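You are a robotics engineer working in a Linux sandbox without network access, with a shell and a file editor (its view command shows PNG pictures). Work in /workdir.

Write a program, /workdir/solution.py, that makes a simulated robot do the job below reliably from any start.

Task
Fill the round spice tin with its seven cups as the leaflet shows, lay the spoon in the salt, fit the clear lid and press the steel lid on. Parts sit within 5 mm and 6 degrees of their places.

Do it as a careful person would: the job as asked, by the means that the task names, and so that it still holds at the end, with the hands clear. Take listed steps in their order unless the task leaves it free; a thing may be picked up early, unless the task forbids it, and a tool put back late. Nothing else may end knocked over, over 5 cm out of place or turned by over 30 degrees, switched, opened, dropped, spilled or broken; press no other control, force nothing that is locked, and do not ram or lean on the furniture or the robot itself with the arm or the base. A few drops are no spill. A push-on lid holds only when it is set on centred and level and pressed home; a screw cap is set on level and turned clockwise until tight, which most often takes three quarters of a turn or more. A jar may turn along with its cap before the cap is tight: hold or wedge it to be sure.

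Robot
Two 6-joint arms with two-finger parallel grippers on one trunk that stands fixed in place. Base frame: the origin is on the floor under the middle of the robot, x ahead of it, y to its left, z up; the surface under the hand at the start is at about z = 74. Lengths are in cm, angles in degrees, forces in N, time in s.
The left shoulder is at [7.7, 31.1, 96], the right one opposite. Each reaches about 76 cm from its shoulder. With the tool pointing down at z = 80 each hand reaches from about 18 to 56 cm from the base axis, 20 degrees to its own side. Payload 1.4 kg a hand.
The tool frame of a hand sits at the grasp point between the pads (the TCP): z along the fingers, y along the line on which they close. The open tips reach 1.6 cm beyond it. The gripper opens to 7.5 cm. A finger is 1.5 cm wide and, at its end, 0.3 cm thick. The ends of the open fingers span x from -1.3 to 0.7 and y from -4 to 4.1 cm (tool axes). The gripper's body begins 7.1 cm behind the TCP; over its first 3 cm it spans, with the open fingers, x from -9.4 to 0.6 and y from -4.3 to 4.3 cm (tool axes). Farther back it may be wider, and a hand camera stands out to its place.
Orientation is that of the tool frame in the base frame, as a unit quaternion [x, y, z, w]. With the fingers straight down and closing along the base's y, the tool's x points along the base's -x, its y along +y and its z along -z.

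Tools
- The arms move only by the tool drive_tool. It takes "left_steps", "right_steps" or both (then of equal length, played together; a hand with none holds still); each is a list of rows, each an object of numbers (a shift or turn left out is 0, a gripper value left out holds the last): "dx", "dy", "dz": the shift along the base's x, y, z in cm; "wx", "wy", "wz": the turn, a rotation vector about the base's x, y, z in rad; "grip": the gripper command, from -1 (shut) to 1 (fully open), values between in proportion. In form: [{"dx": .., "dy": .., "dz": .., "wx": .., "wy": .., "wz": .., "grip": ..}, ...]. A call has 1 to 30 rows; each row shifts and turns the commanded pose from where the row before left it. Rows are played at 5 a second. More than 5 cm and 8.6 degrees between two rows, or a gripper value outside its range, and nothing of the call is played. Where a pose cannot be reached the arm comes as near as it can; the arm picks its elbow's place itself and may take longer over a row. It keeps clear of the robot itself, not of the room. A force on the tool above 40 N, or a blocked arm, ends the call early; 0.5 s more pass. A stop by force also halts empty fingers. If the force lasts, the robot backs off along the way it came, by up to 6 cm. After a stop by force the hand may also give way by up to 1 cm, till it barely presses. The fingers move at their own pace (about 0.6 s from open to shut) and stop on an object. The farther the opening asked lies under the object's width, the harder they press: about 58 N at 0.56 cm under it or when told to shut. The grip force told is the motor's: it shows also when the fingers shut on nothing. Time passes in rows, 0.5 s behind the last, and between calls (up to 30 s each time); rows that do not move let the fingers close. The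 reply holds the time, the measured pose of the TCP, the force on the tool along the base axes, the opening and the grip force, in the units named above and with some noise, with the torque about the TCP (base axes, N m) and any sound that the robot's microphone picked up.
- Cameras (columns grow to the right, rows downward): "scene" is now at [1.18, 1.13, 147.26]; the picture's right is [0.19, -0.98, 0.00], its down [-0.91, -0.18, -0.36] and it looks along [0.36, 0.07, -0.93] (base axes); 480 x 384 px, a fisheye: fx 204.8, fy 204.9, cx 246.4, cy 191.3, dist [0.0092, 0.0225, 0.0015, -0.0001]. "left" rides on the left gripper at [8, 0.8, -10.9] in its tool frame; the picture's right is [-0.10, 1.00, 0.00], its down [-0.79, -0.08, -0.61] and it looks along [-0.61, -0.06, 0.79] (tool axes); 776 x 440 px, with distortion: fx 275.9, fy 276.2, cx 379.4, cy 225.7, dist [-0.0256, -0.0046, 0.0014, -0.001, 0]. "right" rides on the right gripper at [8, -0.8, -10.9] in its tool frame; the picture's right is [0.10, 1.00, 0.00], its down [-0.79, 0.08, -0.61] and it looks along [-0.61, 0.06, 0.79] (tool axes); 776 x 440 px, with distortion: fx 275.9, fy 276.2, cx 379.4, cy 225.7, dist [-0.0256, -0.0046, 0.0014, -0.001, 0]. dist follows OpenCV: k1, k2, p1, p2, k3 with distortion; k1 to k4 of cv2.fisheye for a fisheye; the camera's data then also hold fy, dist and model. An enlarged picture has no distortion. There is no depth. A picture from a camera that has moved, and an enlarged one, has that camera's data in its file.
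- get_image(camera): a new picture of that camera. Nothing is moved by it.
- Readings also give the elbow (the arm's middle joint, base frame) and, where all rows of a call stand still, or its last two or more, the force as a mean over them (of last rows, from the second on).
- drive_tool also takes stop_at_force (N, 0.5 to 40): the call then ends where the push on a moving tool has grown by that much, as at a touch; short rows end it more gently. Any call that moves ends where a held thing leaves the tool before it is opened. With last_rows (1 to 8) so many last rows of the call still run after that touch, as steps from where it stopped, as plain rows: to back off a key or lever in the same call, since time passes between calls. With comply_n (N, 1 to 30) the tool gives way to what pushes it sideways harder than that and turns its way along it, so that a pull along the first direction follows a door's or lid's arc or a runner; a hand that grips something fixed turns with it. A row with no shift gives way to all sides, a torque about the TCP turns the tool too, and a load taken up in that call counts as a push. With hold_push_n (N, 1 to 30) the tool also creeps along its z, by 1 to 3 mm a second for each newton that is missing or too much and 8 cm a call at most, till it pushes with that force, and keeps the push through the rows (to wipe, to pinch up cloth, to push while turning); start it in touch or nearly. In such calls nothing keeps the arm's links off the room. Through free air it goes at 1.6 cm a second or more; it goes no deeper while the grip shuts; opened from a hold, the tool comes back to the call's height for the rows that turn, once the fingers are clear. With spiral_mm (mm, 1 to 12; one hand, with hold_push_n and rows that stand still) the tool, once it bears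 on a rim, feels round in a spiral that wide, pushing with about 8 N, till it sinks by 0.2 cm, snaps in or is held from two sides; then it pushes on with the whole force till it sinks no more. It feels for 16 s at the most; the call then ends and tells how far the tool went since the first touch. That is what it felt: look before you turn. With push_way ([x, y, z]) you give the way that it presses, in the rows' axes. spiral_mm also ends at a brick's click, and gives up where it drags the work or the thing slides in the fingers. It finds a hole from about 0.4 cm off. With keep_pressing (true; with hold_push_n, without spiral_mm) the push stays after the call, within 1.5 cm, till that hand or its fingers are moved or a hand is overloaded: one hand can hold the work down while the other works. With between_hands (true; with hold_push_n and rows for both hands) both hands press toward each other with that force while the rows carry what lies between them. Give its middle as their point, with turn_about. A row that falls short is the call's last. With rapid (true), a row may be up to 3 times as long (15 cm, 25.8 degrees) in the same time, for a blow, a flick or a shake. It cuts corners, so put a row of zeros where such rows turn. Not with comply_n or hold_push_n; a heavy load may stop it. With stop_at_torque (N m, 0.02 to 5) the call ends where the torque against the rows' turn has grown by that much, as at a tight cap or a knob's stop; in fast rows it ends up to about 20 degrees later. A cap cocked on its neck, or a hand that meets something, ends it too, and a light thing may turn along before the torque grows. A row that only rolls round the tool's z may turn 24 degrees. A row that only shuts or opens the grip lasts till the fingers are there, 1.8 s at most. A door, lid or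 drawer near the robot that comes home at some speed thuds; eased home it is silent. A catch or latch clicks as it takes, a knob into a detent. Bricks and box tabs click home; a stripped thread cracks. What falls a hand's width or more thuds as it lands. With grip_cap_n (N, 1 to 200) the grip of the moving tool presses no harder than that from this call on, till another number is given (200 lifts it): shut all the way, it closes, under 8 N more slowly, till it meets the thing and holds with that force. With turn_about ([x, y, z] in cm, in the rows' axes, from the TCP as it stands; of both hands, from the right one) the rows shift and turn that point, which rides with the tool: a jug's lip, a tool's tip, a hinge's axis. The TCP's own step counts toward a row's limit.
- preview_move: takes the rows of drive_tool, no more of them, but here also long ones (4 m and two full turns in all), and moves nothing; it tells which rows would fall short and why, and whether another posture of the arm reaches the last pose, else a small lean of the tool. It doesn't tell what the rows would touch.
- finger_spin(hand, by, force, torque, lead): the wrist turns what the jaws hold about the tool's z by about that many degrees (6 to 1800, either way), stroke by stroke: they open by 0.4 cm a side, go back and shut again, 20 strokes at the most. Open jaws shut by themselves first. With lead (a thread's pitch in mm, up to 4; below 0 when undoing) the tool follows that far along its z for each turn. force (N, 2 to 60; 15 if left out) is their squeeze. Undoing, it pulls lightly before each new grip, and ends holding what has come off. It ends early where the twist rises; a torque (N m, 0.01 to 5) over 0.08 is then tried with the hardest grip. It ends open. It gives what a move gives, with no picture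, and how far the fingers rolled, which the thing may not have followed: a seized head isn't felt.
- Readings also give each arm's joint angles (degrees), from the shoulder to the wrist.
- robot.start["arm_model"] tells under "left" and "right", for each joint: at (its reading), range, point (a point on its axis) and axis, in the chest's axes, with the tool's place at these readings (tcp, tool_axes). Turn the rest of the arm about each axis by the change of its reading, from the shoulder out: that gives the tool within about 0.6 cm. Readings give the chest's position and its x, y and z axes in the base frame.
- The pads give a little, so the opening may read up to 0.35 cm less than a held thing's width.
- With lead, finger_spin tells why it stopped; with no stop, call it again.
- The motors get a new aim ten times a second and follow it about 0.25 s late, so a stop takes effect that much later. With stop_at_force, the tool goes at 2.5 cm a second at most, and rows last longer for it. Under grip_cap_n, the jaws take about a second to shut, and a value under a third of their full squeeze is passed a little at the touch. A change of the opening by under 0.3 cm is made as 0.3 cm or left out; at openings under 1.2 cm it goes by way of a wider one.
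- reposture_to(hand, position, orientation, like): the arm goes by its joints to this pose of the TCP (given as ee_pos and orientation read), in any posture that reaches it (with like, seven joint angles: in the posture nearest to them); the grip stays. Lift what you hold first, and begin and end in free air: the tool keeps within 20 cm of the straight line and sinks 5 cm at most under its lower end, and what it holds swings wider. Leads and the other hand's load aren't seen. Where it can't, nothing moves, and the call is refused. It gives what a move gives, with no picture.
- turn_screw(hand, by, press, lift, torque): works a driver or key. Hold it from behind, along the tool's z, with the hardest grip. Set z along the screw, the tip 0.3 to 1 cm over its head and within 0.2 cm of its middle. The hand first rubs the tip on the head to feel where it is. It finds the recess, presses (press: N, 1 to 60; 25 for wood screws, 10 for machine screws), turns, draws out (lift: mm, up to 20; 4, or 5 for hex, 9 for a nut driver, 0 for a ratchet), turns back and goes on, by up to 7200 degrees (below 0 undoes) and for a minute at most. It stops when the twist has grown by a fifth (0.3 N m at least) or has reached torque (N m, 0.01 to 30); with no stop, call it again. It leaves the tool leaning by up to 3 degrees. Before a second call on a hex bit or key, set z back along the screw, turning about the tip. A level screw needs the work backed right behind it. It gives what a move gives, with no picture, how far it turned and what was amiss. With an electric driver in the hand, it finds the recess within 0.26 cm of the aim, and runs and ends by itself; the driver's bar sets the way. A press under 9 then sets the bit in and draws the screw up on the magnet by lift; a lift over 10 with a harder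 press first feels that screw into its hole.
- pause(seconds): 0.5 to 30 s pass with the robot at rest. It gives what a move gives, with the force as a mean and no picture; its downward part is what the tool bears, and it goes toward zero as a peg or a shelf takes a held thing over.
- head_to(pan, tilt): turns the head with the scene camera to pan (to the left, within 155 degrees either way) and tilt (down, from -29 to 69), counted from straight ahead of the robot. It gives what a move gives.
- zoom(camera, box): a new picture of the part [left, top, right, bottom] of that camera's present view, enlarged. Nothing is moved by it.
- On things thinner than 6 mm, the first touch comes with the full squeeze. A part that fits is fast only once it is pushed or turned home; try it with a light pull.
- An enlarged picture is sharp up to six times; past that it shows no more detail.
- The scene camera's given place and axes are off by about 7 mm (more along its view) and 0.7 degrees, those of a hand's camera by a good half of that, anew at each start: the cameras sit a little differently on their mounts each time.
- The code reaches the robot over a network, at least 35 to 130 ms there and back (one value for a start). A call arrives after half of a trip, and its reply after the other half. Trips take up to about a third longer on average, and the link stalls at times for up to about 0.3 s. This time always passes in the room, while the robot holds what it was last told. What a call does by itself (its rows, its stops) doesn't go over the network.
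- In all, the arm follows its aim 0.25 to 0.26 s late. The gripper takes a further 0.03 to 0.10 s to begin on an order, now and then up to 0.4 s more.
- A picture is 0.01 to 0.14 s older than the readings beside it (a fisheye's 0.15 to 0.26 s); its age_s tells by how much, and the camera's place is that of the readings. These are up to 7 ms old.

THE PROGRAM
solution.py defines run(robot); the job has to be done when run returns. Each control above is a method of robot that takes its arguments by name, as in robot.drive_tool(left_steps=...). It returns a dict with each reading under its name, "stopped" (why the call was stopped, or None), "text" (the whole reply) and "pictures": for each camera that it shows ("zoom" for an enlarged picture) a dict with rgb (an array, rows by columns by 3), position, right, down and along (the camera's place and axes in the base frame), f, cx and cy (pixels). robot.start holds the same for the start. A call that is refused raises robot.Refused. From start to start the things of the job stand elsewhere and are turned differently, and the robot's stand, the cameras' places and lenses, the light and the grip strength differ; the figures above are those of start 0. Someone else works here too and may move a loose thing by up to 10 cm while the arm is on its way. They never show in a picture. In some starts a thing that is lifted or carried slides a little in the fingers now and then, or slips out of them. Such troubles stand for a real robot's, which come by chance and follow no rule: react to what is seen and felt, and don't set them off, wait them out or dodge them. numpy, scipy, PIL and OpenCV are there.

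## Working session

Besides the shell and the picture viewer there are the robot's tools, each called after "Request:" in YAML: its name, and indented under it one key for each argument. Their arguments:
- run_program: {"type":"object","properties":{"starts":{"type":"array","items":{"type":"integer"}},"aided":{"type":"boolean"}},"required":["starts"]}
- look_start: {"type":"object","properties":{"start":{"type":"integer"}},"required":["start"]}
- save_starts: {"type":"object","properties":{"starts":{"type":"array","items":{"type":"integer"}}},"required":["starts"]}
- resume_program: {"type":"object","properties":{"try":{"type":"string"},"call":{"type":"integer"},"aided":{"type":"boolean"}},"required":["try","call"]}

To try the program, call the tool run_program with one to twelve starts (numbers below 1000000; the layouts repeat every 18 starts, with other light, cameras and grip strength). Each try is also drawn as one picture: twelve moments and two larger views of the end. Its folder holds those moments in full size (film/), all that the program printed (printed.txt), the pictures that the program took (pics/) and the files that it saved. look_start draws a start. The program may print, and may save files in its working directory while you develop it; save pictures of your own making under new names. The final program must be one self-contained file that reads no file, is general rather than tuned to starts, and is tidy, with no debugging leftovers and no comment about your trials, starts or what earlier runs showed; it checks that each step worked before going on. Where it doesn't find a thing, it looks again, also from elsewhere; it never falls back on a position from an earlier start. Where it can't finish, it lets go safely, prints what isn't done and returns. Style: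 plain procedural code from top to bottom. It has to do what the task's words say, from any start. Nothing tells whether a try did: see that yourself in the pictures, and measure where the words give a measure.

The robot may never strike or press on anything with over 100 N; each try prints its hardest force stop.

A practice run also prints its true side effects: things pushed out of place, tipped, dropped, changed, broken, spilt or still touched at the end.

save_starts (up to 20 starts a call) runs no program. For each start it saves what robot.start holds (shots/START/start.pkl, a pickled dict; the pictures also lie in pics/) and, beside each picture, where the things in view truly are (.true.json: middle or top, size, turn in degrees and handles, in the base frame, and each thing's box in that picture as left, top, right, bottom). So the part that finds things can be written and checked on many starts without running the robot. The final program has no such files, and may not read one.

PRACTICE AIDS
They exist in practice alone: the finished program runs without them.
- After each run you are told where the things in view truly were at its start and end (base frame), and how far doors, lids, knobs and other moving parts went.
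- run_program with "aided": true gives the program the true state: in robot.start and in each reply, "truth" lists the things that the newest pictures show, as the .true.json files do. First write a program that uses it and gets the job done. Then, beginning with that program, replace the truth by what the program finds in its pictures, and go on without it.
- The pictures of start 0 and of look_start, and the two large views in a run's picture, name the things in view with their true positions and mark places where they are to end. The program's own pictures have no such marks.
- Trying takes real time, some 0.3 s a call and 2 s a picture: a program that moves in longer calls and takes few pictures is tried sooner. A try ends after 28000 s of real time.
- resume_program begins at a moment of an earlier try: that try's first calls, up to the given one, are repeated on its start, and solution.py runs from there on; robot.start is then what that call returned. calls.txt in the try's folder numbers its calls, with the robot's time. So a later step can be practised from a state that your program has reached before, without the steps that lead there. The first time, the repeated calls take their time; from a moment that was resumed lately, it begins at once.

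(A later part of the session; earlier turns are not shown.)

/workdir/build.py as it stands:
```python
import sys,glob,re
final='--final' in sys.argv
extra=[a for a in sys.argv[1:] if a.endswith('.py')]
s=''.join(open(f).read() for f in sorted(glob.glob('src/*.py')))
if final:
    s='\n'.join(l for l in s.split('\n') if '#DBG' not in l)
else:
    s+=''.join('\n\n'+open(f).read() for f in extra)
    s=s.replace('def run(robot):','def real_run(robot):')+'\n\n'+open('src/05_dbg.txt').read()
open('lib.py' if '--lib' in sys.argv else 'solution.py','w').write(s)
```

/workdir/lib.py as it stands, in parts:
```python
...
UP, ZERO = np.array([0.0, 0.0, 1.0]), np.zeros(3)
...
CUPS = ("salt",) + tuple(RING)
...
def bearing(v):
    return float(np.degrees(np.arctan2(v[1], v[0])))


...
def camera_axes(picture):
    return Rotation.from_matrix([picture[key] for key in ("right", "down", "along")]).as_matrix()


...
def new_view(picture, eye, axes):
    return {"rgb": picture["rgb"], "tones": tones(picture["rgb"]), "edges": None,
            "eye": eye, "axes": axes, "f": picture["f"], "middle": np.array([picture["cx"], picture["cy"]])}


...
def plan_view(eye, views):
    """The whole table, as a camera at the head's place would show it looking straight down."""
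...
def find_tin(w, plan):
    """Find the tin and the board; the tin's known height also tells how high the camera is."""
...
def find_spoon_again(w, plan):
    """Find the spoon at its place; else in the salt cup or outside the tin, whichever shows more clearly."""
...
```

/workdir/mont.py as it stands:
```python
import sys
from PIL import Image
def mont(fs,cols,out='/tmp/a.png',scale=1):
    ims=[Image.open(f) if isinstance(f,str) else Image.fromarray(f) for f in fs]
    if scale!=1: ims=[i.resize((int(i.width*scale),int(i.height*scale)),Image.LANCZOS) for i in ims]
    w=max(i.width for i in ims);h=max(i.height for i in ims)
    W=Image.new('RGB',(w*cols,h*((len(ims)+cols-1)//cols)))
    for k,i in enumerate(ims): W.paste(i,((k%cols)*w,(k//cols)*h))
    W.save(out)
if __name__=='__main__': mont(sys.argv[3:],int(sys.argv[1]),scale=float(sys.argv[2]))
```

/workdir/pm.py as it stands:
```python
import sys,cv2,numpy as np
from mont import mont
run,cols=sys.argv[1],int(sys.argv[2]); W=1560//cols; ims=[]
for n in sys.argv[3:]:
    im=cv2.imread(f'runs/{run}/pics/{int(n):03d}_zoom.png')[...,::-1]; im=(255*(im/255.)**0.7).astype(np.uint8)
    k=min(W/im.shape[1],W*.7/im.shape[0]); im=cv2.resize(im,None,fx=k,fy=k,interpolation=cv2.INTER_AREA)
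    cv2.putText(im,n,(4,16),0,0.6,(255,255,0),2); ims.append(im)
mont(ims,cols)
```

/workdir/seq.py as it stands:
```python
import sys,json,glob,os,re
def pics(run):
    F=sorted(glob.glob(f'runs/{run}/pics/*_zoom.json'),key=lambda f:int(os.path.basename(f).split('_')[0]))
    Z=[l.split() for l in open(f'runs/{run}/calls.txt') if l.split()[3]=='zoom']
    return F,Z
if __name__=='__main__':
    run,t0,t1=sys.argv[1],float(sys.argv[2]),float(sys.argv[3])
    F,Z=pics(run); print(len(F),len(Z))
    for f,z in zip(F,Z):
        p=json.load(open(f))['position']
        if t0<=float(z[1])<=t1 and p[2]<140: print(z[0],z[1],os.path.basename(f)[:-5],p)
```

View /tmp/a.png

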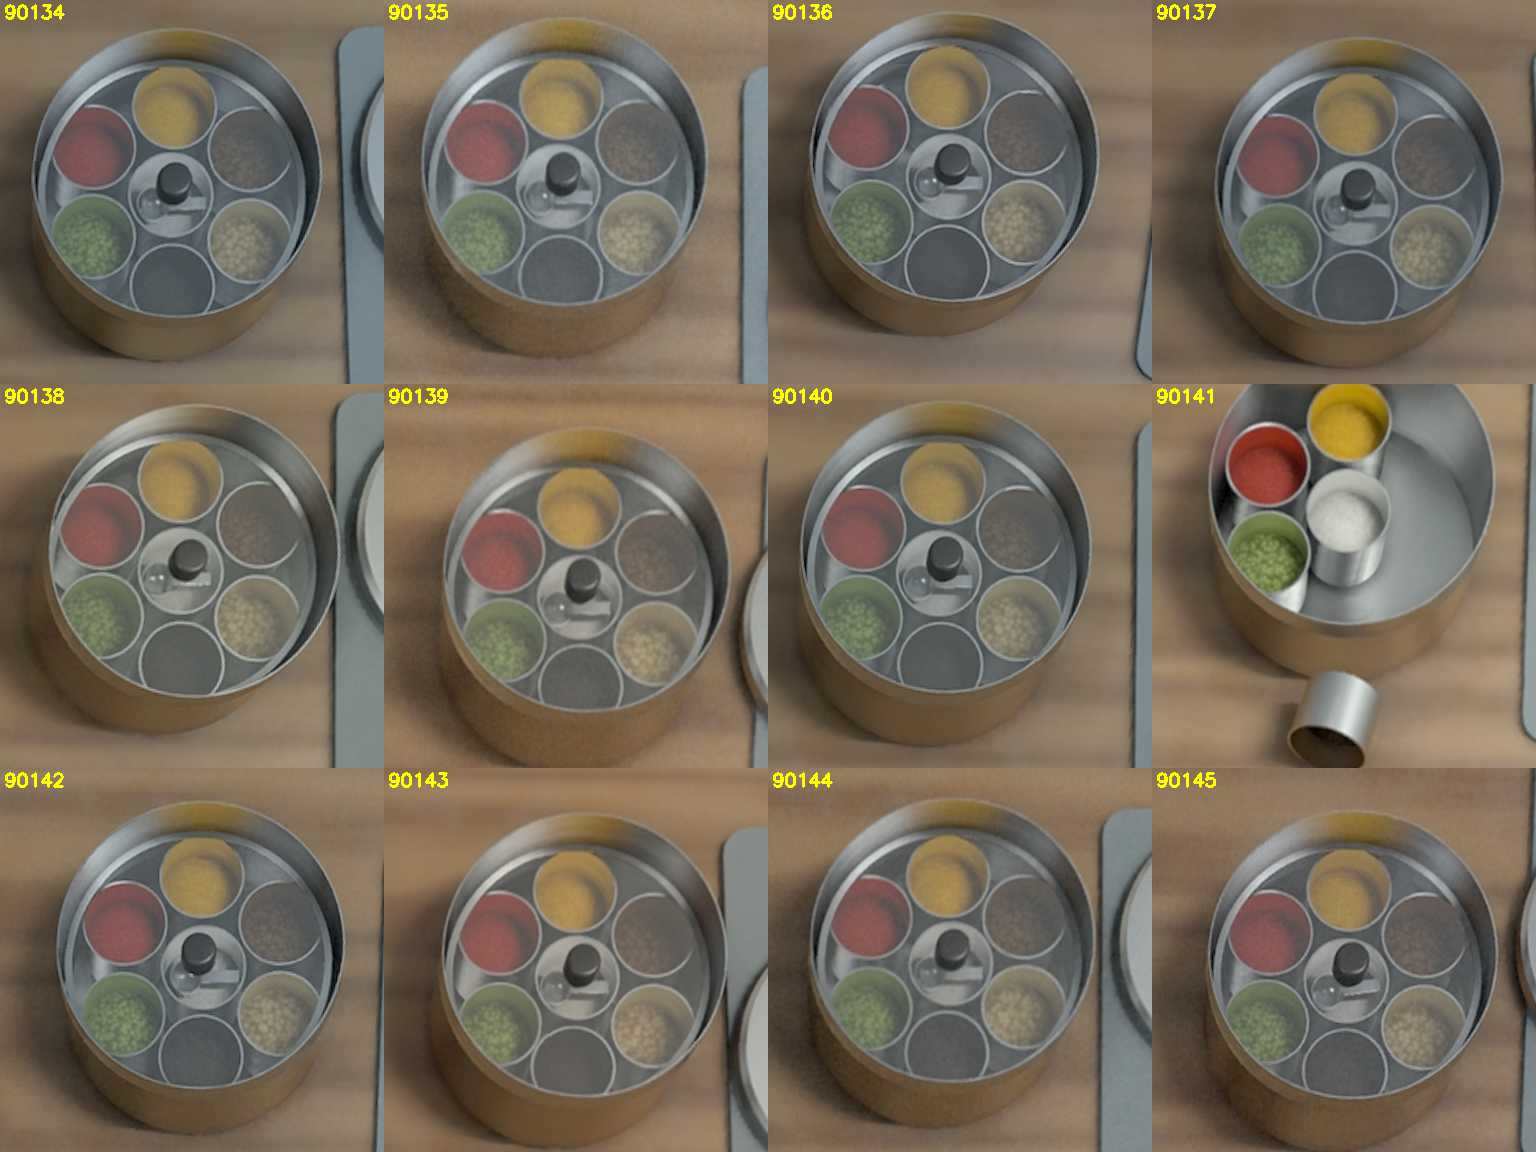

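```bash
cd /workdir; cat src/20_vision.py src/22_things.py src/30_hand.py | grep -v "#DBG"
```

```text
# ---------------------------------------------------------------- pictures

def camera_axes(picture):
    return Rotation.from_matrix([picture[key] for key in ("right", "down", "along")]).as_matrix()


def tones(rgb):
    """Brightness and two colour differences, on a log scale so that the light matters little."""
    mix = np.float32([[0.33, -1, 0.6], [0.34, 0, -1.2], [0.33, 1, 0.6]])
    return cv2.GaussianBlur(np.log(rgb.astype(np.float32) + 14) @ mix, (0, 0), 0.7)


def new_view(picture, eye, axes):
    return {"rgb": picture["rgb"], "tones": tones(picture["rgb"]), "edges": None,
            "eye": eye, "axes": axes, "f": picture["f"], "middle": np.array([picture["cx"], picture["cy"]])}


def project(view, points):
    p = (points - view["eye"]) @ view["axes"].T
    return view["middle"] + view["f"] * p[..., :2] / np.maximum(p[..., 2:], 1e-3)


def in_view(view, px, margin=0):
    return ((px >= margin) & (px <= np.array(view["rgb"].shape[1::-1]) - 1 - margin)).all(-1)


def sample(image, px):
    px = np.clip(px, -1e4, 1e4).astype(np.float32)
    return cv2.remap(image, px[..., 0], px[..., 1], cv2.INTER_LINEAR, borderMode=cv2.BORDER_REPLICATE)


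def zoom_on(w, camera, eye, axes, points):
    """An enlarged picture that holds these points, for a camera at this pose."""
    lens = w["lens"][camera]
    p = (points - eye) @ axes.T
    off = np.maximum(np.linalg.norm(p[:, :2], axis=1), 1e-6)
    theta = np.arctan2(off, p[:, 2])
    spread = theta * (1 + 0.02 * theta ** 2) if camera == "scene" else np.tan(np.minimum(theta, 1.3))
    px = [lens["cx"], lens["cy"]] + lens["f"] * p[:, :2] * (spread / off)[:, None]
    whole = np.array(lens["rgb"].shape[1::-1], float)
    px = np.clip(px, 0, whole)
    half = np.clip((px.max(0) - px.min(0)) / 2, 24, whole / 2)
    half = np.clip(half, half.max() / 1.75, whole / 2)
    middle = np.clip((px.max(0) + px.min(0)) / 2, half, whole - half)
    box = [int(v) for v in np.r_[np.ceil(middle - half), np.floor(middle + half)]]
    return listen(w, w["robot"].zoom(camera=camera, box=box))["pictures"]["zoom"]


def cropped(view, points):
    """The part of a view that holds these points."""
    px = np.clip(project(view, points), 0, view["rgb"].shape[1::-1])
    left, top = np.minimum(px.min(0), np.array(view["rgb"].shape[1::-1]) - 16).astype(int)
    right, bottom = np.maximum(px.max(0), [left + 16, top + 16]).astype(int)
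    part = dict(view, middle=view["middle"] - [left, top], edges=None)
    part.update({key: view[key][top:bottom, left:right] for key in ("rgb", "tones")})
    return part


def tone_at(view, points):
    return np.median(sample(view["tones"], project(view, points)[None])[0], 0)


def edge_maps(view):
    """At half size and for 8 directions across: how clearly a sharp edge passes each pixel."""
    if view["edges"] is None:
        sharp = view["tones"] - cv2.GaussianBlur(view["tones"], (0, 0), 2.5)
        gx, gy = cv2.Sobel(sharp, -1, 1, 0) / 4, cv2.Sobel(sharp, -1, 0, 1) / 4
        xx, xy, yy = (cv2.pyrDown((a * b) @ np.ones(3, np.float32)) for a, b in ((gx, gx), (gx, gy), (gy, gy)))
        grain = 0.02 + 2 * cv2.blur(np.sqrt(np.maximum((xx + yy) / 2 - np.hypot((xx - yy) / 2, xy), 0)), (7, 7))
        edges, (v, u) = [], np.mgrid[-3:4, -3:4]
        for c, s, _ in heading(np.arange(8) * 22.5):
            stroke = np.exp(-(c * u + s * v) ** 2 - (c * v - s * u) ** 2 / 12)
            across = float(2 * (c * c - s * s)) * (xx - yy) + float(8 * c * s) * xy - xx - yy
            edges.append(np.sqrt(np.maximum(cv2.filter2D(across, -1, stroke / stroke.sum()), 0)))
        edges = np.array(edges)
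        view["edges"] = np.float32(edges / (edges + grain))
    return view["edges"]


def way_of(across):
    return np.round(np.arctan2(across[:, 1], across[:, 0]) * 8 / np.pi).astype(int) % 8


def widened(maps, pixels):
    box = (int(pixels) | 1,) * 2
    return np.array([cv2.blur(cv2.dilate(m, np.ones(box, np.uint8)), box) for m in maps])


def edge_profiles(view, px, across, offsets):
    """How clearly an edge passes at these offsets from each point."""
    spots, along = px[:, None] + offsets[:, None] * across[:, None], across[:, None, ::-1] * [1, -1]
    tone = sum(sample(view["tones"], spots + k * along) for k in range(-3, 4, 2)) / 4
    step = np.roll(tone, -3, 1) - np.roll(tone, 3, 1)
    step[:, :3] = step[:, -3:] = 0
    step = np.maximum(np.linalg.norm(step, axis=-1) - np.linalg.norm(np.median(step, 1, keepdims=True), axis=-1), 0)
    peak = cv2.dilate(step, np.ones((1, 11), np.uint8)) + 1e-6
    return (step / peak) ** 3 * peak ** 2 / (peak ** 2 + 0.05 ** 2) * in_view(view, spots, 3)


# ---------------------------------------------------------------- fitting outlines to pictures
# An outline is an array of points by 3 by 3: each point, the line's direction there, and half the
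# width of the line, if it is a band with two edges such as the top of a thin wall.

def ring(centre, normal, radius, band=0.0, count=72):
    out = circle(np.zeros(3), normal, 1, count)
    return np.stack([centre + radius * out, np.cross(normal, out), band / 2 * out], 1)


def line(a, b, count):
    return np.array([[a + (b - a) * (k + 0.5) / count, unit(b - a), np.zeros(3)] for k in range(count)])


def moved(outline, rot, shift):
    result = outline @ rot.T
    result[:, 0] += shift
    return result


def edges_of(view, outline):
    """The outline's edges that are in view: (their points, offsets in pixels, directions across)."""
    outline = outline[in_view(view, project(view, outline[:, 0]), 4)]
    points = outline[:, 0]
    px = project(view, points)
    across = unit(project(view, points + 0.01 * outline[:, 1]) - px)[:, ::-1] * [1, -1]
    half = np.abs(dot(project(view, points + outline[:, 2]) - px, across))
    band = outline[:, 2].any(1)
    half = (np.maximum(half, 1.1) * band)[:, None] * across
    return np.r_[points, points[band]], np.r_[half, -half[band]], np.r_[across, across[band]]


def fit_outline(view, outline, limits):
    """The turn and the shift that lay an outline on the picture's edges, and the share of it that the
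    picture then bears out. limits: 3 in cm and 3 in degrees, along and about the outline's axes."""
    rng, limits = np.random.default_rng(0), np.r_[limits[:3], np.radians(limits[3:])] + 1e-6
    points, beside, across = edges_of(view, outline)
    if len(points) < 16:
        return np.eye(3), np.zeros(3), 0.0

    def pixels(x, points):
        x = x * limits
        return project(view, x[:, None, :3] + points @ turn(x[:, 3:]).transpose(0, 2, 1))

    def slopes(x):
        return dot(pixels(x + 1e-3 * np.eye(6), points) - pixels(x[None], points), across) / 1e-3

    def improve(x, score, spread, rounds):
        """Random steps, each of which moves the outline by about so many pixels."""
        for _ in range(rounds):
            y = x[:, None] + rng.normal(size=(len(x), 32, 6)) / np.hypot(gains / spread, 4) @ modes
            y[:, 0] = x
            s = (score(y.reshape(-1, 6)).reshape(len(x), -1) - 0.01 * dot(y, y) - (np.abs(y) > 1.3).any(-1))
            x = y[np.arange(len(x)), s.argmax(1)]
        return x[np.argsort(-s.max(1))], s.max()

    def rough(x):
        px = np.clip((pixels(x, points[few]) + beside[few]) / 2 + 0.5, 0, np.array(maps.shape[:0:-1]) - 1).astype(int)
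        return maps[way, px[..., 1], px[..., 0]].mean(1)

    _, gains, modes = np.linalg.svd(slopes(np.zeros(6)).T / np.sqrt(len(points)), full_matrices=False)
    few = np.unique(np.linspace(0, len(points) - 1, 91).astype(int))
    way, slack = way_of(across[few]), 2.0
    while np.prod(np.maximum(gains / slack, 1)) > 400:
        slack *= 1.6
    x, maps = rng.uniform(-1, 1, (6000, 6)), widened(edge_maps(view), slack)
    x[0] = 0
    x = x[np.argsort(0.01 * dot(x, x) - rough(x))[:64]]
    while slack > 1.9:
        maps = widened(edge_maps(view), slack)
        x = improve(x, rough, slack / 3, 3)[0][:max(len(x) * 2 // 3, 12)]
        slack /= 1.6

    def polish(x0, spreads):
        points, beside, across = edges
        profiles = edge_profiles(view, pixels(x0[None], points)[0] + beside, across, np.arange(-40, 41) / 4)
        slope, x = slopes(x0), np.tile(x0, (6, 1))
        for spread in spreads:
            smooth = cv2.GaussianBlur(profiles, (21, 1), 0.5 + 2 * spread)
            x, best = improve(x, lambda y: smooth[np.arange(len(points)), np.clip(
                40.5 + 4 * (y - x0) @ slope, 0, 80).astype(int)].mean(1), spread, 3)
        return best, x[0], profiles[np.arange(len(points)), np.clip(40.5 + 4 * (x[0] - x0) @ slope, 0, 80).astype(int)]

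    def renew(x):
        rot, shift = turn(x[3:] * limits[3:]), x[:3] * limits[:3]
        points, beside, across = edges_of(view, moved(outline, rot, shift))
        return (points - shift) @ rot, beside, across

    expected, edges = len(points), renew(x[0])
    points, beside, across = edges
    if len(points) < max(16, 0.6 * expected):
        return np.eye(3), np.zeros(3), 0.0
    x = max((polish(start, (1.5, 0.8, 0.4)) for start in x[:6]), key=lambda result: result[0])[1]
    _, x, clear = polish(x, (0.5, 0.25, 0.12, 0.06))
    return turn(x[3:] * limits[3:]), x[:3] * limits[:3], float(np.minimum(2 * clear, 1).mean())


# ---------------------------------------------------------------- things
# A thing is a dict with its "outline", its "centre" (the middle of its top) and its turn "rot".

def polygon(corners, spacing):
    corners = np.array(corners, float)
    return np.concatenate([line(a, b, int(size(b - a) / spacing) + 1) for a, b in zip(corners, corners[1:])])


def new_kind(outline, least, least_held=0, slides=None, turns=(1, 1, 0), seen_from=None):
    """least, least_held: the share of the outline that a picture must bear out. slides: how far the
    thing may move in the fingers, along and about its axes. turns: how well a turn about each axis
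    shows. seen_from: gives the outline for a camera's place, where it depends on that."""
    return {"outline": outline, "least": least, "least_held": least_held, "slides": np.array(slides),
            "turns": np.array(turns), "seen_from": seen_from, "pivot": ZERO}


HANDLE = polygon([[BOWL_R, -HANDLE_HALF, 0], [HANDLE_END, -HANDLE_HALF, 0],
                  [HANDLE_END, HANDLE_HALF, 0], [BOWL_R, HANDLE_HALF, 0]], 0.1)
FOOT = polygon([[HANDLE_END, y * HANDLE_HALF, z * SPOON_H] for y, z in ((-1, 0), (-1, -1), (1, -1), (1, 0))], 0.12)
BOWL = np.concatenate([ring(z * UP, UP, r, 0, 40) for r, z in ((BOWL_R + 0.01, 0), (0.91, -0.62), (0.56, -SPOON_H))])
DISC, BEVEL, SKIRT = ring(ZERO, UP, 8.74, 0, 130), ring(-0.33 * UP, UP, 9.06, 0, 130), ring(-1.33 * UP, UP, 9.06, 0, 70)


def spoon_from(eye):
    """The spoon's top and, from near by, as much of the bowl's silhouette and the foot as its handle lets show."""
    if size(eye) > 40:
        return np.r_[ring(ZERO, UP, BOWL_R - 0.04, 0.1, 28), HANDLE]
    bowl = BOWL[:, 0]
    flat = (bowl - eye) @ np.transpose(basis(unit(eye))) / ((eye - bowl) @ unit(eye))[:, None]
    hull = bowl[cv2.convexHull(np.float32(flat), returnPoints=False)[:, 0]]
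    below = np.r_[polygon(np.r_[hull, hull[:1]], 0.15), FOOT]
    x, y, z = below[:, 0].T
    share = z / np.minimum(z - eye[2], -0.1)
    x, y = x + share * (eye[0] - x), y + share * (eye[1] - y)
    covered = (z > -0.05) | (x > 0) & (x < HANDLE_END) & (np.abs(y) < HANDLE_HALF + 0.05)
    return np.r_[ring(ZERO, UP, BOWL_R - 0.04, 0.1, 64), HANDLE, below[~covered]]


def steel_lid_from(eye):
    """The lid's top, and its bevel and skirt where they face the camera."""
    return np.concatenate([DISC] + [edge[dot(unit(level(edge[:, 0])) + slope * UP, eye - edge[:, 0]) >= 0]
                                    for edge, slope in ((BEVEL, 0.6), (SKIRT, -0.2))])


KINDS = {
    "cup": new_kind(ring(ZERO, UP, CUP_R - CUP_WALL / 2, CUP_WALL, 60), 0.55, 0.7, (0.8, 0.2, 0.8, 5, 14, 0)),
    "tin": new_kind(ring(ZERO, UP, TIN_R - TIN_WALL / 2, TIN_WALL, 150), 0.33),
    "clear lid": new_kind(ring(ZERO, UP, 8.22, 0.46, 120), 0.5, 0.5, (0.8, 0.4, 0.8, 5, 10, 0)),
    "steel lid": new_kind(np.r_[DISC, BEVEL, SKIRT], 0.5, 0.5, (0.8, 0.4, 0.8, 5, 10, 0), seen_from=steel_lid_from),
    "board": new_kind(polygon(BOARD_HALF * np.sqrt(2) * heading(np.arange(45, 406, 90)), 1.4), 0.3),
    "spoon": new_kind(np.r_[BOWL, HANDLE, FOOT], 0.42, 0.5, (0.9, 0.2, 0.6, 10, 12, 0), (0.4, 0.4, 1), spoon_from)}


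def new_thing(kind, centre, rot=np.eye(3)):
    return dict(KINDS[kind], centre=np.array(centre, float), rot=rot)


def outline_of(thing):
    return moved(thing["outline"], thing["rot"], thing["centre"])


def tilt_of(thing):
    return angle(thing["rot"][:, 2], UP)


def around(thing, limits):
    """Points that a picture must hold to show a thing anywhere within these limits."""
    points = thing["outline"][::3, 0]
    reach = np.add(limits[:3], 0.4 + np.abs(points).max() * np.radians(limits[5]))
    corners = reach * [[x, y, z] for x in (-1, 1) for y in (-1, 1) for z in (-0.7, 0.7)]
    return thing["centre"] + (points[:, None] + corners).reshape(-1, 3) @ thing["rot"].T


def fit_thing(view, thing, limits, hidden=None):
    """The thing as the picture shows it, within limits along its own axes and about its pivot.
    hidden tells which points to leave out."""
    view, pivot = cropped(view, around(thing, limits)), thing["pivot"]
    eye = (view["eye"] - thing["centre"]) @ thing["rot"]
    outline = thing["seen_from"](eye) if thing["seen_from"] else thing["outline"]
    if hidden:
        outline = outline[~hidden(thing["centre"] + outline[:, 0] @ thing["rot"].T)]
    view.update(eye=eye - pivot, axes=view["axes"] @ thing["rot"])
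    rot, shift, cover = fit_outline(view, moved(outline, np.eye(3), -pivot), limits)
    return dict(thing, centre=thing["centre"] + thing["rot"] @ (pivot + shift - rot @ pivot), rot=thing["rot"] @ rot,
                cover=cover)


# ---------------------------------------------------------------- the hand's camera

def hand_view(w, arm, points):
    """An enlarged picture of these points by the hand's camera."""
    pos, rot = pose_of(arm)
    picture = zoom_on(w, arm["hand"], pos + rot @ arm["eye"], arm["axes"] @ rot.T, points)
    arm["rot"] = camera_axes(picture).T @ arm["axes"]
    arm["pos"] = picture["position"] - arm["rot"] @ arm["eye_as_read"]
    pos, rot = pose_of(arm)
    view = new_view(picture, pos + rot @ arm["eye"], arm["axes"] @ rot.T)
    return view


def finger_thickness(back):
    """How thick a finger is, this far back from its end."""
    return np.maximum(END_THICK + THICKENS * back, 0.42 * back - 0.2)


def finger_outline(gap):
    """The edges of both fingertips, in tool axes."""
    corners = np.array([[EDGE_X, gap / 2 + END_THICK + 1.6 * THICKENS, END_Z - 1.6],
                        [EDGE_X, gap / 2 + END_THICK, END_Z], [EDGE_X, gap / 2, END_Z],
                        [EDGE_X - END_WIDTH, gap / 2, END_Z], [EDGE_X - END_WIDTH - WIDENS, gap / 2, END_Z - 1]])
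    one = np.concatenate([line(a, b, count) for a, b, count in zip(corners, corners[1:], (10, 6, 6, 6))])
    return np.r_[one, one * [1, -1, 1]]


def sight_fingers(w, arm):
    """Find where the camera sits on the hand from the outline of the open fingertips."""
    pos, rot = pose_of(arm)
    outline = finger_outline(arm["gap"])
    points = outline[:, 0]
    view = hand_view(w, arm, pos + np.r_[points * [1, 1.35, 1] + [1.5, 0, 1], points - [1.5, 0, 1]] @ rot.T)
    view.update(eye=arm["eye_as_read"], axes=arm["axes"], tones=cv2.GaussianBlur(view["tones"], (0, 0), 1.0))
    across = unit(project(view, points + 0.01 * outline[:, 1]) - project(view, points))[:, ::-1] * [2.5, -2.5]
    arm["fingers"].append((view, points, across))

    def score(shifts):
        total = 0
        for seen, edge, out in arm["fingers"]:
            px = project(seen, edge - shifts[:, None])
            step = np.linalg.norm(sample(seen["tones"], px + out) - sample(seen["tones"], px - out), axis=-1)
            total = total + (step / (step + 0.6)).mean(1)
        return total

    shift = climb(score, [1.3, 1.3, 1.3])
    arm["eye"] = arm["eye_as_read"] + shift


def correct(arm, seen, known):
    """Set the hand's pose right: what seemed to lie at one pose lies at another."""
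    fix = known["rot"] @ seen["rot"].T
    arm["offset"] = known["centre"] + fix @ (pose_of(arm)[0] - seen["centre"]) - arm["pos"]
    arm["tilt"] = fix @ arm["tilt"]


def camera_over(arm, thing):
    """How high the hand's camera is over the plane of a thing's top."""
    pos, rot = pose_of(arm)
    return (pos + rot @ arm["eye"] - thing["centre"]) @ thing["rot"][:, 2]


def locate(w, arm, thing, reach, tilt):
    """Tie the hand's pose to a thing whose place is known. Tells whether the thing was seen; an outline
    that is fitted edge-on doesn't count, since any straight edge bears it out."""
    limits = np.r_[reach, reach, 0.7 * reach + 0.1, tilt * thing["turns"]]
    seen = fit_thing(hand_view(w, arm, around(thing, limits)), thing, limits)
    if seen["cover"] <= thing["least"] or camera_over(arm, seen) < 0.8:
        return False
    correct(arm, seen, thing)
    return True


def tin_and_cups(w, arm):
    """The tin's rim and as much of its cups' rims as the hand's camera can see, as one thing."""
    pos, rot = pose_of(arm)
    tin, eye = w["tin"], pos + rot @ arm["eye"]
    rims = [rim_in_sight(w, cup, eye) for cup in w["cups"].values() if in_tin(w, cup["centre"])]
    ring_begun = any(apart(rim[:, 0].mean(0), tin["centre"]) > CUP_R for rim in rims if len(rim) > 15)
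    return dict(tin, outline=moved(np.concatenate([outline_of(tin)] + rims), np.eye(3), -tin["centre"]), least=0.44,
                turns=np.array([1, 1, ring_begun]))


def held_thing(arm):
    pos, rot = pose_of(arm)
    return dict(arm["hold"], centre=pos + rot @ arm["hold"]["centre"], rot=rot @ arm["hold"]["rot"])


def holding(arm):
    return arm["loaded"] and abs(arm["gap"] + 0.1 - arm["hold"]["width"]) < 0.4


def behind_fingers(arm, points):
    """Which points, given in tool axes, the fingers hide from the hand's camera or all but touch."""
    rays = points + np.linspace(0, 0.6, 60)[:, None, None] * (arm["eye"] - points)
    inset, out, back = EDGE_X - rays[..., 0], np.abs(rays[..., 1]) - arm["gap"] / 2, END_Z - rays[..., 2]
    return ((back > 0) & (inset > 0) & (inset < END_WIDTH + WIDENS * back)
            & (out > -0.1) & (out < finger_thickness(back))).any(0)


def sight_held(w, arm):
    """See how the thing lies in the fingers, if need be by a wider search. Tells whether it is there."""
    if not holding(arm):
        return False
    for limits in (arm["hold"]["slides"], 2 * arm["hold"]["slides"]):
        view = hand_view(w, arm, around(held_thing(arm), limits))
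        pos, rot = pose_of(arm)
        seen = fit_thing(view, held_thing(arm), limits, lambda points: behind_fingers(arm, (points - pos) @ rot))
        if seen["cover"] > seen["least_held"]:
            arm["hold"] = dict(seen, centre=(seen["centre"] - pos) @ rot, rot=rot.T @ seen["rot"])
            break
    return True
```

```bash
cd /workdir; cat > off.py <<'E'
import sys,json,glob,os,cv2,pickle,copy,numpy as np
from lib import *
from seq import pics
def load(f):
    j=json.load(open(f)); j={k:np.array(v) if isinstance(v,list) else v for k,v in j.items()}
    j['rgb']=np.ascontiguousarray(cv2.imread(f[:-5]+'.png')[...,::-1]); return j
def surveys(run):
    F,Z=pics(run); head=[json.load(open(f))['position'][2]>140 for f in F]; out=[]; i=0
    while i<len(F)-7:
        if all(head[i:i+8]): out.append((float(Z[i][1]),F[i:i+8])); i+=8
        else: i+=1
    return out
def plan_of(F):
    P=[load(f) for f in F]; tiles=[new_view(p,p['position'],camera_axes(p)) for p in P]
    return plan_view(tiles[0]['eye'],tiles),P[0]
def world(F):
    plan,p=plan_of(F)
    w={'cups':{},'spoon':None,'failed':[],'in vain':[],'slides':dict.fromkeys(CUPS,0),'lens':{'scene':p},'head_error':ZERO}
    assert find_tin(w,plan)
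    return w,plan
E
cat > t62.py <<'E'
from off import *
for t,F in surveys('074_start90145')[-6:]:
    w,plan=world(F); ok=find_spoon_again(w,plan); s=w['spoon']
    print(t,ok,s and (s['centre']-w['tin']['centre']).round(2),s and round(bearing(s['rot'][:,0]),1),s and round(s['cover'],2))
E
python3 t62.py; python3 seq.py 074_start90138 0 2000 | awk '{print $2,$3,$4,$5,$6}' | tail -75 | tr '\n' ';'
```

```text
940.1 True [-8.48 19.92 -5.51] -99.6 0.87
1014.6 True [-8.41 19.79 -5.44] -98.9 0.88
1018.2 True [-8.38 19.77 -5.45] -103.7 0.88
1146.6 True [-0.08  1.06 -3.43] -86.9 0.73
1163.2 True [-0.06  1.05 -3.46] -87.8 0.71
1235.9 False None None None
568.4 494_zoom [30.22, -37.9, 88.83];601.9 517_zoom [22.85, 6.22, 95.12];607.2 522_zoom [23.08, 5.77, 91.53];609.9 525_zoom [23.07, 5.87, 89.47];622.9 536_zoom [22.87, 5.95, 92.23];628.2 538_zoom [25.22, -24.89, 97.43];628.6 539_zoom [25.22, -24.89, 97.43];632.6 543_zoom [21.06, -25.63, 94.41];633.0 544_zoom [21.06, -25.63, 94.41];635.7 548_zoom [20.93, -25.5, 91.66];636.1 549_zoom [20.93, -25.5, 91.66];639.8 553_zoom [20.96, -25.47, 88.67];641.2 555_zoom [20.94, -25.5, 88.15];693.7 585_zoom [33.33, -4.83, 86.17];694.0 586_zoom [33.32, -4.83, 86.17];743.0 593_zoom [22.03, -9.87, 96.29];797.5 618_zoom [33.6, -4.96, 86.54];797.9 619_zoom [33.6, -4.96, 86.54];872.3 640_zoom [33.47, -4.81, 86.18];872.9 641_zoom [33.47, -4.81, 86.18];920.0 648_zoom [18.36, -4.67, 95.37];927.5 653_zoom [18.88, -4.35, 92.48];932.0 658_zoom [18.16, -4.3, 90.08];998.1 690_zoom [33.16, -6.17, 86.56];1021.3 692_zoom [33.72, -2.75, 85.94];1028.8 698_zoom [33.74, -3.09, 82.03];1031.5 701_zoom [33.72, -3.49, 80.24];1092.6 735_zoom [32.72, -6.78, 85.89];1119.2 737_zoom [16.38, -5.13, 94.91];1127.7 743_zoom [16.12, -5.54, 90.92];1130.2 746_zoom [16.1, -5.38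, 89.52];1132.4 749_zoom [16.45, -5.64, 89.68];1136.7 754_zoom [16.41, -5.6, 89.82];1200.8 789_zoom [32.82, -6.7, 85.39];1230.9 793_zoom [17.69, -9.68, 96.12];1239.5 799_zoom [17.97, -11.41, 92.69];1242.0 802_zoom [18.33, -10.88, 90.83];1303.9 837_zoom [32.84, -6.68, 85.14];1346.7 843_zoom [19.19, -10.96, 96.04];1354.3 848_zoom [19.21, -10.58, 92.42];1356.8 851_zoom [18.92, -10.68, 90.38];1358.0 853_zoom [18.69, -10.29, 90.55];1419.5 888_zoom [32.62, -6.8, 84.88];1461.5 895_zoom [15.86, -9.2, 95.22];1469.8 901_zoom [15.47, -8.15, 92.17];1474.3 906_zoom [15.71, -8.68, 89.68];1543.2 942_zoom [32.54, -6.47, 84.98];1547.7 944_zoom [32.36, -5.2, 84.93];1556.3 949_zoom [32.48, -5.33, 80.97];1559.1 952_zoom [32.33, -5.17, 78.79];1561.4 955_zoom [32.43, -5.5, 79.2];1579.8 971_zoom [33.26, -5.04, 82.71];1584.1 973_zoom [38.54, -4.07, 90.59];1584.5 974_zoom [38.52, -4.09, 90.6];1589.8 979_zoom [37.7, -10.93, 84.92];1590.2 980_zoom [37.75, -10.91, 84.94];1592.5 983_zoom [37.69, -11.23, 85.85];1592.9 984_zoom [37.69, -11.23, 85.85];1645.1 1030_zoom [31.16, -74.72, 94.38];1651.6 1035_zoom [30.83, -75.97, 91.6];1654.1 1038_zoom [30.66, -76.02, 90.05];1666.4 1049_zoom [30.7, -76.12, 92.89];1672.3 1051_zoom [30.22, -26.55, 99.66];1672.7 1052_zoom [30.22, -26.54, 99.66];1675.5 1055_zoom [31.0, -29.72, 97.44];1675.9 1056_zoom [31.0, -29.72, 97.44];1677.1 1058_zoom [31.11, -29.97, 97.45];1677.5 1059_zoom [31.11, -29.97, 97.45];1681.3 1063_zoom [31.06, -29.91, 94.24];1688.9 1072_zoom [31.14, -29.77, 91.16];1714.8 1093_zoom [34.29, -43.37, 95.85];1722.6 1099_zoom [34.13, -44.22, 92.08];1725.0 1102_zoom [34.01, -44.43, 90.04];1736.5 1112_zoom [33.97, -44.39, 92.93];1740.8 1114_zoom [29.84, -26.72, 100.85];
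```

```bash
cd /workdir; for d in runs/0[4-7]*_start*; do s=${d##*start}; if [ -f $d/log.txt ] && ( [ $((s%18)) -eq 12 ] || [ $((s%18)) -eq 10 ] ) && grep -q "==== little" $d/log.txt; then echo $d $((s%18)); grep "==== little\|STOPPED the arm" $d/log.txt | cut -c1-165 | head -12; fi; done | tail -70
```

```text
runs/046_start90030 12
 837.7 v141 ==== little spice spoon right pitch -25 yaw -90 w 4.4 [ 0.3  -1.15  1.1 ] room -0.00 [23.43 -9.49 74.85] 165 -> [40.26 -4.19 75.7 ] -140 STOP
 969.4 v148 ==== little spice spoon right pitch -5 yaw -180 w 0.8 [-2.19  0.    0.91] room 0.46 [41.05 -4.11 75.65] -137 -> [ 38.5  -24.78  77.35] -90 TIN
runs/061_start90082 10
 741.2 v130 ==== little spice spoon left pitch -30 yaw -150 w 2.1 [0. 0. 1.] room 0.38 [21.4   2.18 75.65] 156 -> [35.14  5.88 75.7 ] -160 STOP
 871.6 v136 ==== little spice spoon right pitch 0 yaw -180 w 0.8 [-2.2  0.   1.1] room 0.40 [35.35  6.43 75.65] -159 -> [ 35.87 -14.36  77.35] -90 TIN
runs/061_start90084 12
 663.7 v128 ==== little spice spoon right pitch -35 yaw -90 w 4.4 [ 0.3  -1.15  1.1 ] room 0.00 [23.22 -7.64 74.85] 165 -> [40.17 -2.01 75.7 ] -135 STOP
runs/064_start90084 12
 813.5 v4   ==== little spice spoon right pitch -20 yaw -210 w 2.1 [0. 0. 1.] room 0.34 [22.55 -8.65 74.85] 161 -> [ 22.5  -15.58  74.9 ] -105 STOP
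 944.8 v12  ==== little spice spoon right pitch -5 yaw -180 w 0.8 [-2.19  0.    0.91] room 0.44 [ 23.17 -15.35  74.85] -100 -> [ 38.49 -22.68  77.35] -90 TIN
runs/065_start90102 12
 730.7 v132 ==== little spice spoon right pitch -10 yaw -210 w 2.1 [0. 0. 1.] room 0.00 [23.05 -7.58 74.85] 165 -> [40.02 -1.98 75.7 ] -180 STOP
 863.8 v138 ==== little spice spoon right pitch -15 yaw -90 w 4.4 [ 0.3  -1.15  1.1 ] room 0.35 [24.12 -7.47 74.85] 155 -> [40.1  -1.87 75.7 ] -140 STOP
 984.5 v146 ==== little spice spoon right pitch -5 yaw -180 w 0.8 [-2.19  0.    0.91] room 0.46 [40.55 -1.96 75.65] -137 -> [ 38.26 -22.81  77.35] -90 TIN
runs/068_start90100 10
 827.5 v146 ==== little spice spoon left pitch -40 yaw 30 w 2.1 [0. 0. 1.] room 0.06 [17.78  4.48 74.95] -25 -> [33.22  7.11 75.7 ] -180 STOP
 970.6 v154 ==== little spice spoon left pitch 30 yaw 0 w 0.8 [1.91 0.   0.  ] room 0.31 [32.93  6.77 75.65] 9 -> [ 33.99 -13.2   77.35] -90 TIN
runs/070_start90118 10
 843.2 v144 ==== little spice spoon left pitch -30 yaw -150 w 2.1 [0. 0. 1.] room 0.27 [22.32  2.3  75.65] 156 -> [36.15  5.93 75.7 ] -165 STOP
 979.4 v150 ==== little spice spoon right pitch 0 yaw -180 w 0.8 [-2.2  0.   1.1] room 0.40 [36.43  6.05 75.65] -165 -> [ 36.81 -14.11  77.35] -90 TIN
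runs/070_start90120 12
 698.6 v121 ==== little spice spoon right pitch -30 yaw -90 w 4.4 [ 0.3  -1.15  1.1 ] room -0.00 [22.48 -8.76 74.85] 165 -> [39.31 -3.24 75.7 ] -135 STOP
 840.4 v127 ==== little spice spoon right pitch -5 yaw -180 w 0.8 [-2.19  0.    0.91] room 0.46 [39.58 -3.12 75.65] -135 -> [ 37.71 -23.94  77.35] -90 TIN
```

```bash
cd /workdir; python3 pm.py 074_start90138 5 586 593 619 648 658 690 701 737 754 793 802 843 853 895 906 942 955 971 974 984
```

```text
(no output)
```

View /tmp/a.png

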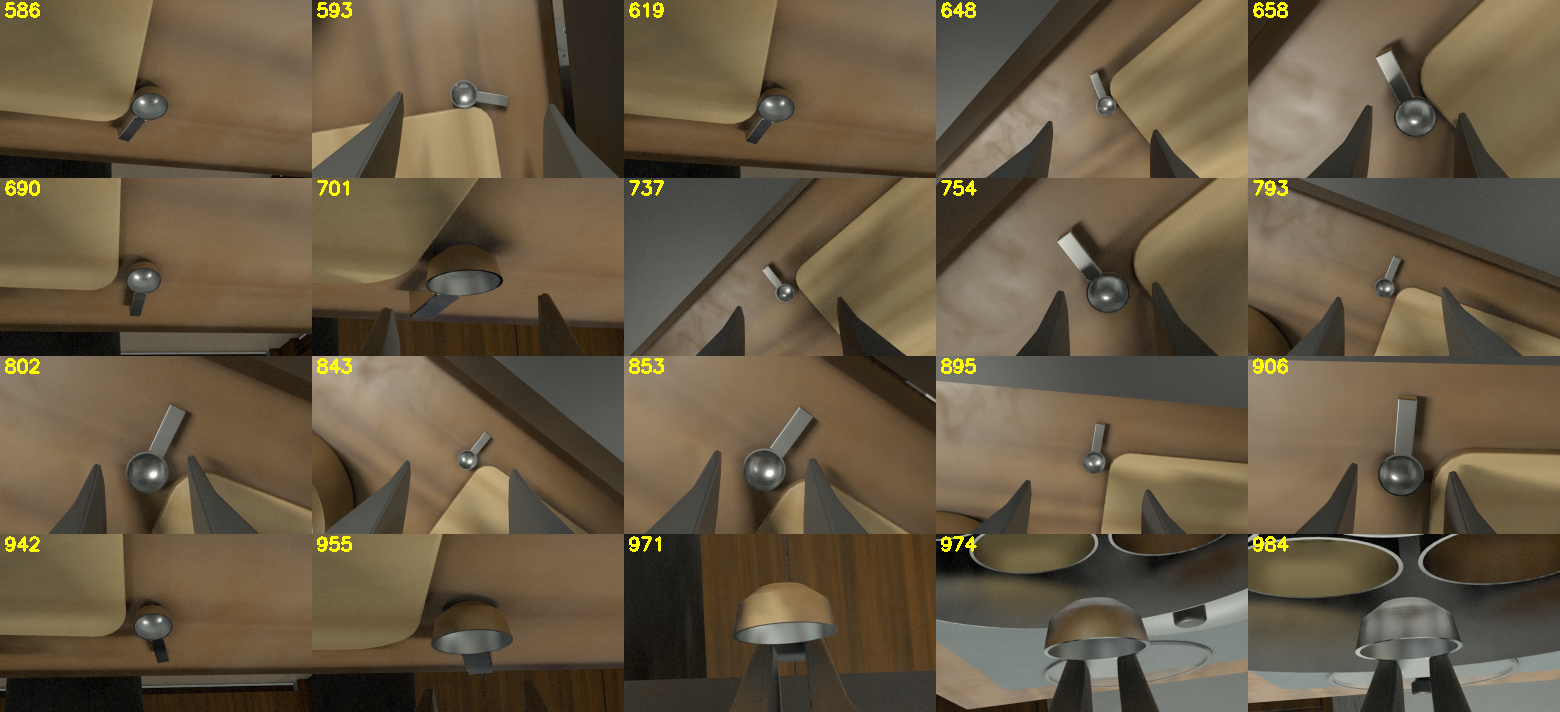

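```bash
cd /workdir; awk '$2>640 && $2<700' runs/074_start90138/calls.txt | tr '\n' ';'; python3 build.py; grep -n "#DBG" src/25_survey.py src/30_hand.py | cut -c1-200
```

```text
510 641.1 s drive_tool;511 641.2 s zoom;512 643.4 s drive_tool;513 644.4 s drive_tool;514 645.4 s drive_tool;515 646.4 s drive_tool;516 647.6 s drive_tool;517 649.1 s drive_tool;518 650.3 s drive_tool;519 656.9 s drive_tool;520 657.9 s drive_tool;521 659.8 s drive_tool;522 659.9 s zoom;523 660.0 s zoom;524 660.1 s zoom;525 660.2 s zoom;526 660.3 s zoom;527 660.4 s zoom;528 660.5 s zoom;529 660.6 s zoom;530 663.8 s zoom;531 663.9 s zoom;532 664.0 s zoom;533 664.1 s zoom;534 664.2 s zoom;535 664.4 s zoom;536 664.5 s zoom;537 664.6 s zoom;538 688.6 s drive_tool;539 693.6 s drive_tool;540 693.7 s zoom;541 694.0 s zoom;src/25_survey.py:9:    keep(view)  #DBG
src/25_survey.py:152:    dbg("   standing", "%.2f %.2f %.0f" % (cup["cover"], seen["cover"], tilt_of(cup)), seen["centre"] - w["tin"]["centre"])  #DBG
src/25_survey.py:174:    dbg("cups", costs[names, chosen], chosen, np.array([cups[k]["cover"] for k in chosen]), cast)  #DBG
src/25_survey.py:240:        del VIEWS[-8:]  #DBG
src/25_survey.py:242:        keep(plan)  #DBG
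src/25_survey.py:245:        dbg("SURVEY FAILED")  #DBG
src/30_hand.py:13:    keep(view)  #DBG
src/30_hand.py:51:    view["marks"].append((project(view, points - shift) - view["middle"], np.ones(len(points), bool)))  #DBG
src/30_hand.py:52:    dbg("fingers", arm["hand"], shift, score(shift[None]) / len(arm["fingers"]))  #DBG
src/30_hand.py:58:    dbg("   fix", (known["centre"] - seen["centre"]), np.degrees(turn_vector(fix)), "cover %.2f" % seen.get("cover", 0))  #DBG
src/30_hand.py:75:        dbg("NOT SEEN", seen["cover"], seen["centre"] - thing["centre"], camera_over(arm, seen))  #DBG
src/30_hand.py:116:        dbg("   held", (seen["centre"] - pos) @ rot - arm["hold"]["centre"], np.degrees(turn_vector(arm["hold"]["rot"].T @ rot.T @ seen["rot"])), "cover %.2f" % seen["cover"], arm["
```

Request:
resume_program:
  try: "074_start90138"
  call: 529

```text
start 90138: the program ran to its end; ended at 1088 s after 302 calls; force stops 0; side effects: none; picture: runs/075_start90138/film.png
truly, at the start (base frame, cm): round spice tin middle [38.0, -24.8, 77.4], turned -89.0 degrees; salt cup middle [35.0, -2.5, 76.8], turned -90.0 degrees; turmeric cup middle [27.9, 5.0, 76.8], turned 104.0 degrees; chilli cup middle [44.0, 15.5, 76.8], turned -90.0 degrees; fennel cup middle [44.0, -2.5, 76.8], turned -90.0 degrees; mustard cup middle [27.4, 16.0, 76.8], turned -94.0 degrees; coriander cup middle [35.9, 22.4, 76.4], turned -13.0 degrees; cumin cup middle [48.7, 7.0, 76.8], turned -34.0 degrees; little spice spoon middle [21.7, -8.1, 74.5], turned 162.0 degrees; clear inner lid middle [36.4, -68.9, 75.5], turned -113.0 degrees; spice tin lid middle [42.0, -46.5, 76.1], turned 90.0 degrees; grey drying mat middle [37.2, -55.0, 74.2], turned -90.0 degrees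; square beech board middle [35.0, 6.5, 74.4], turned -90.0 degrees; spice tin leaflet middle [69.3, -25.3, 87.3], turned -83.0 degrees
truly, at the end (base frame, cm): round spice tin middle [38.0, -24.8, 77.4], turned -89.0 degrees; spice tin lid middle [38.0, -24.8, 81.4], turned 124.0 degrees; grey drying mat middle [37.2, -55.0, 74.2], turned -90.0 degrees
Done.
```

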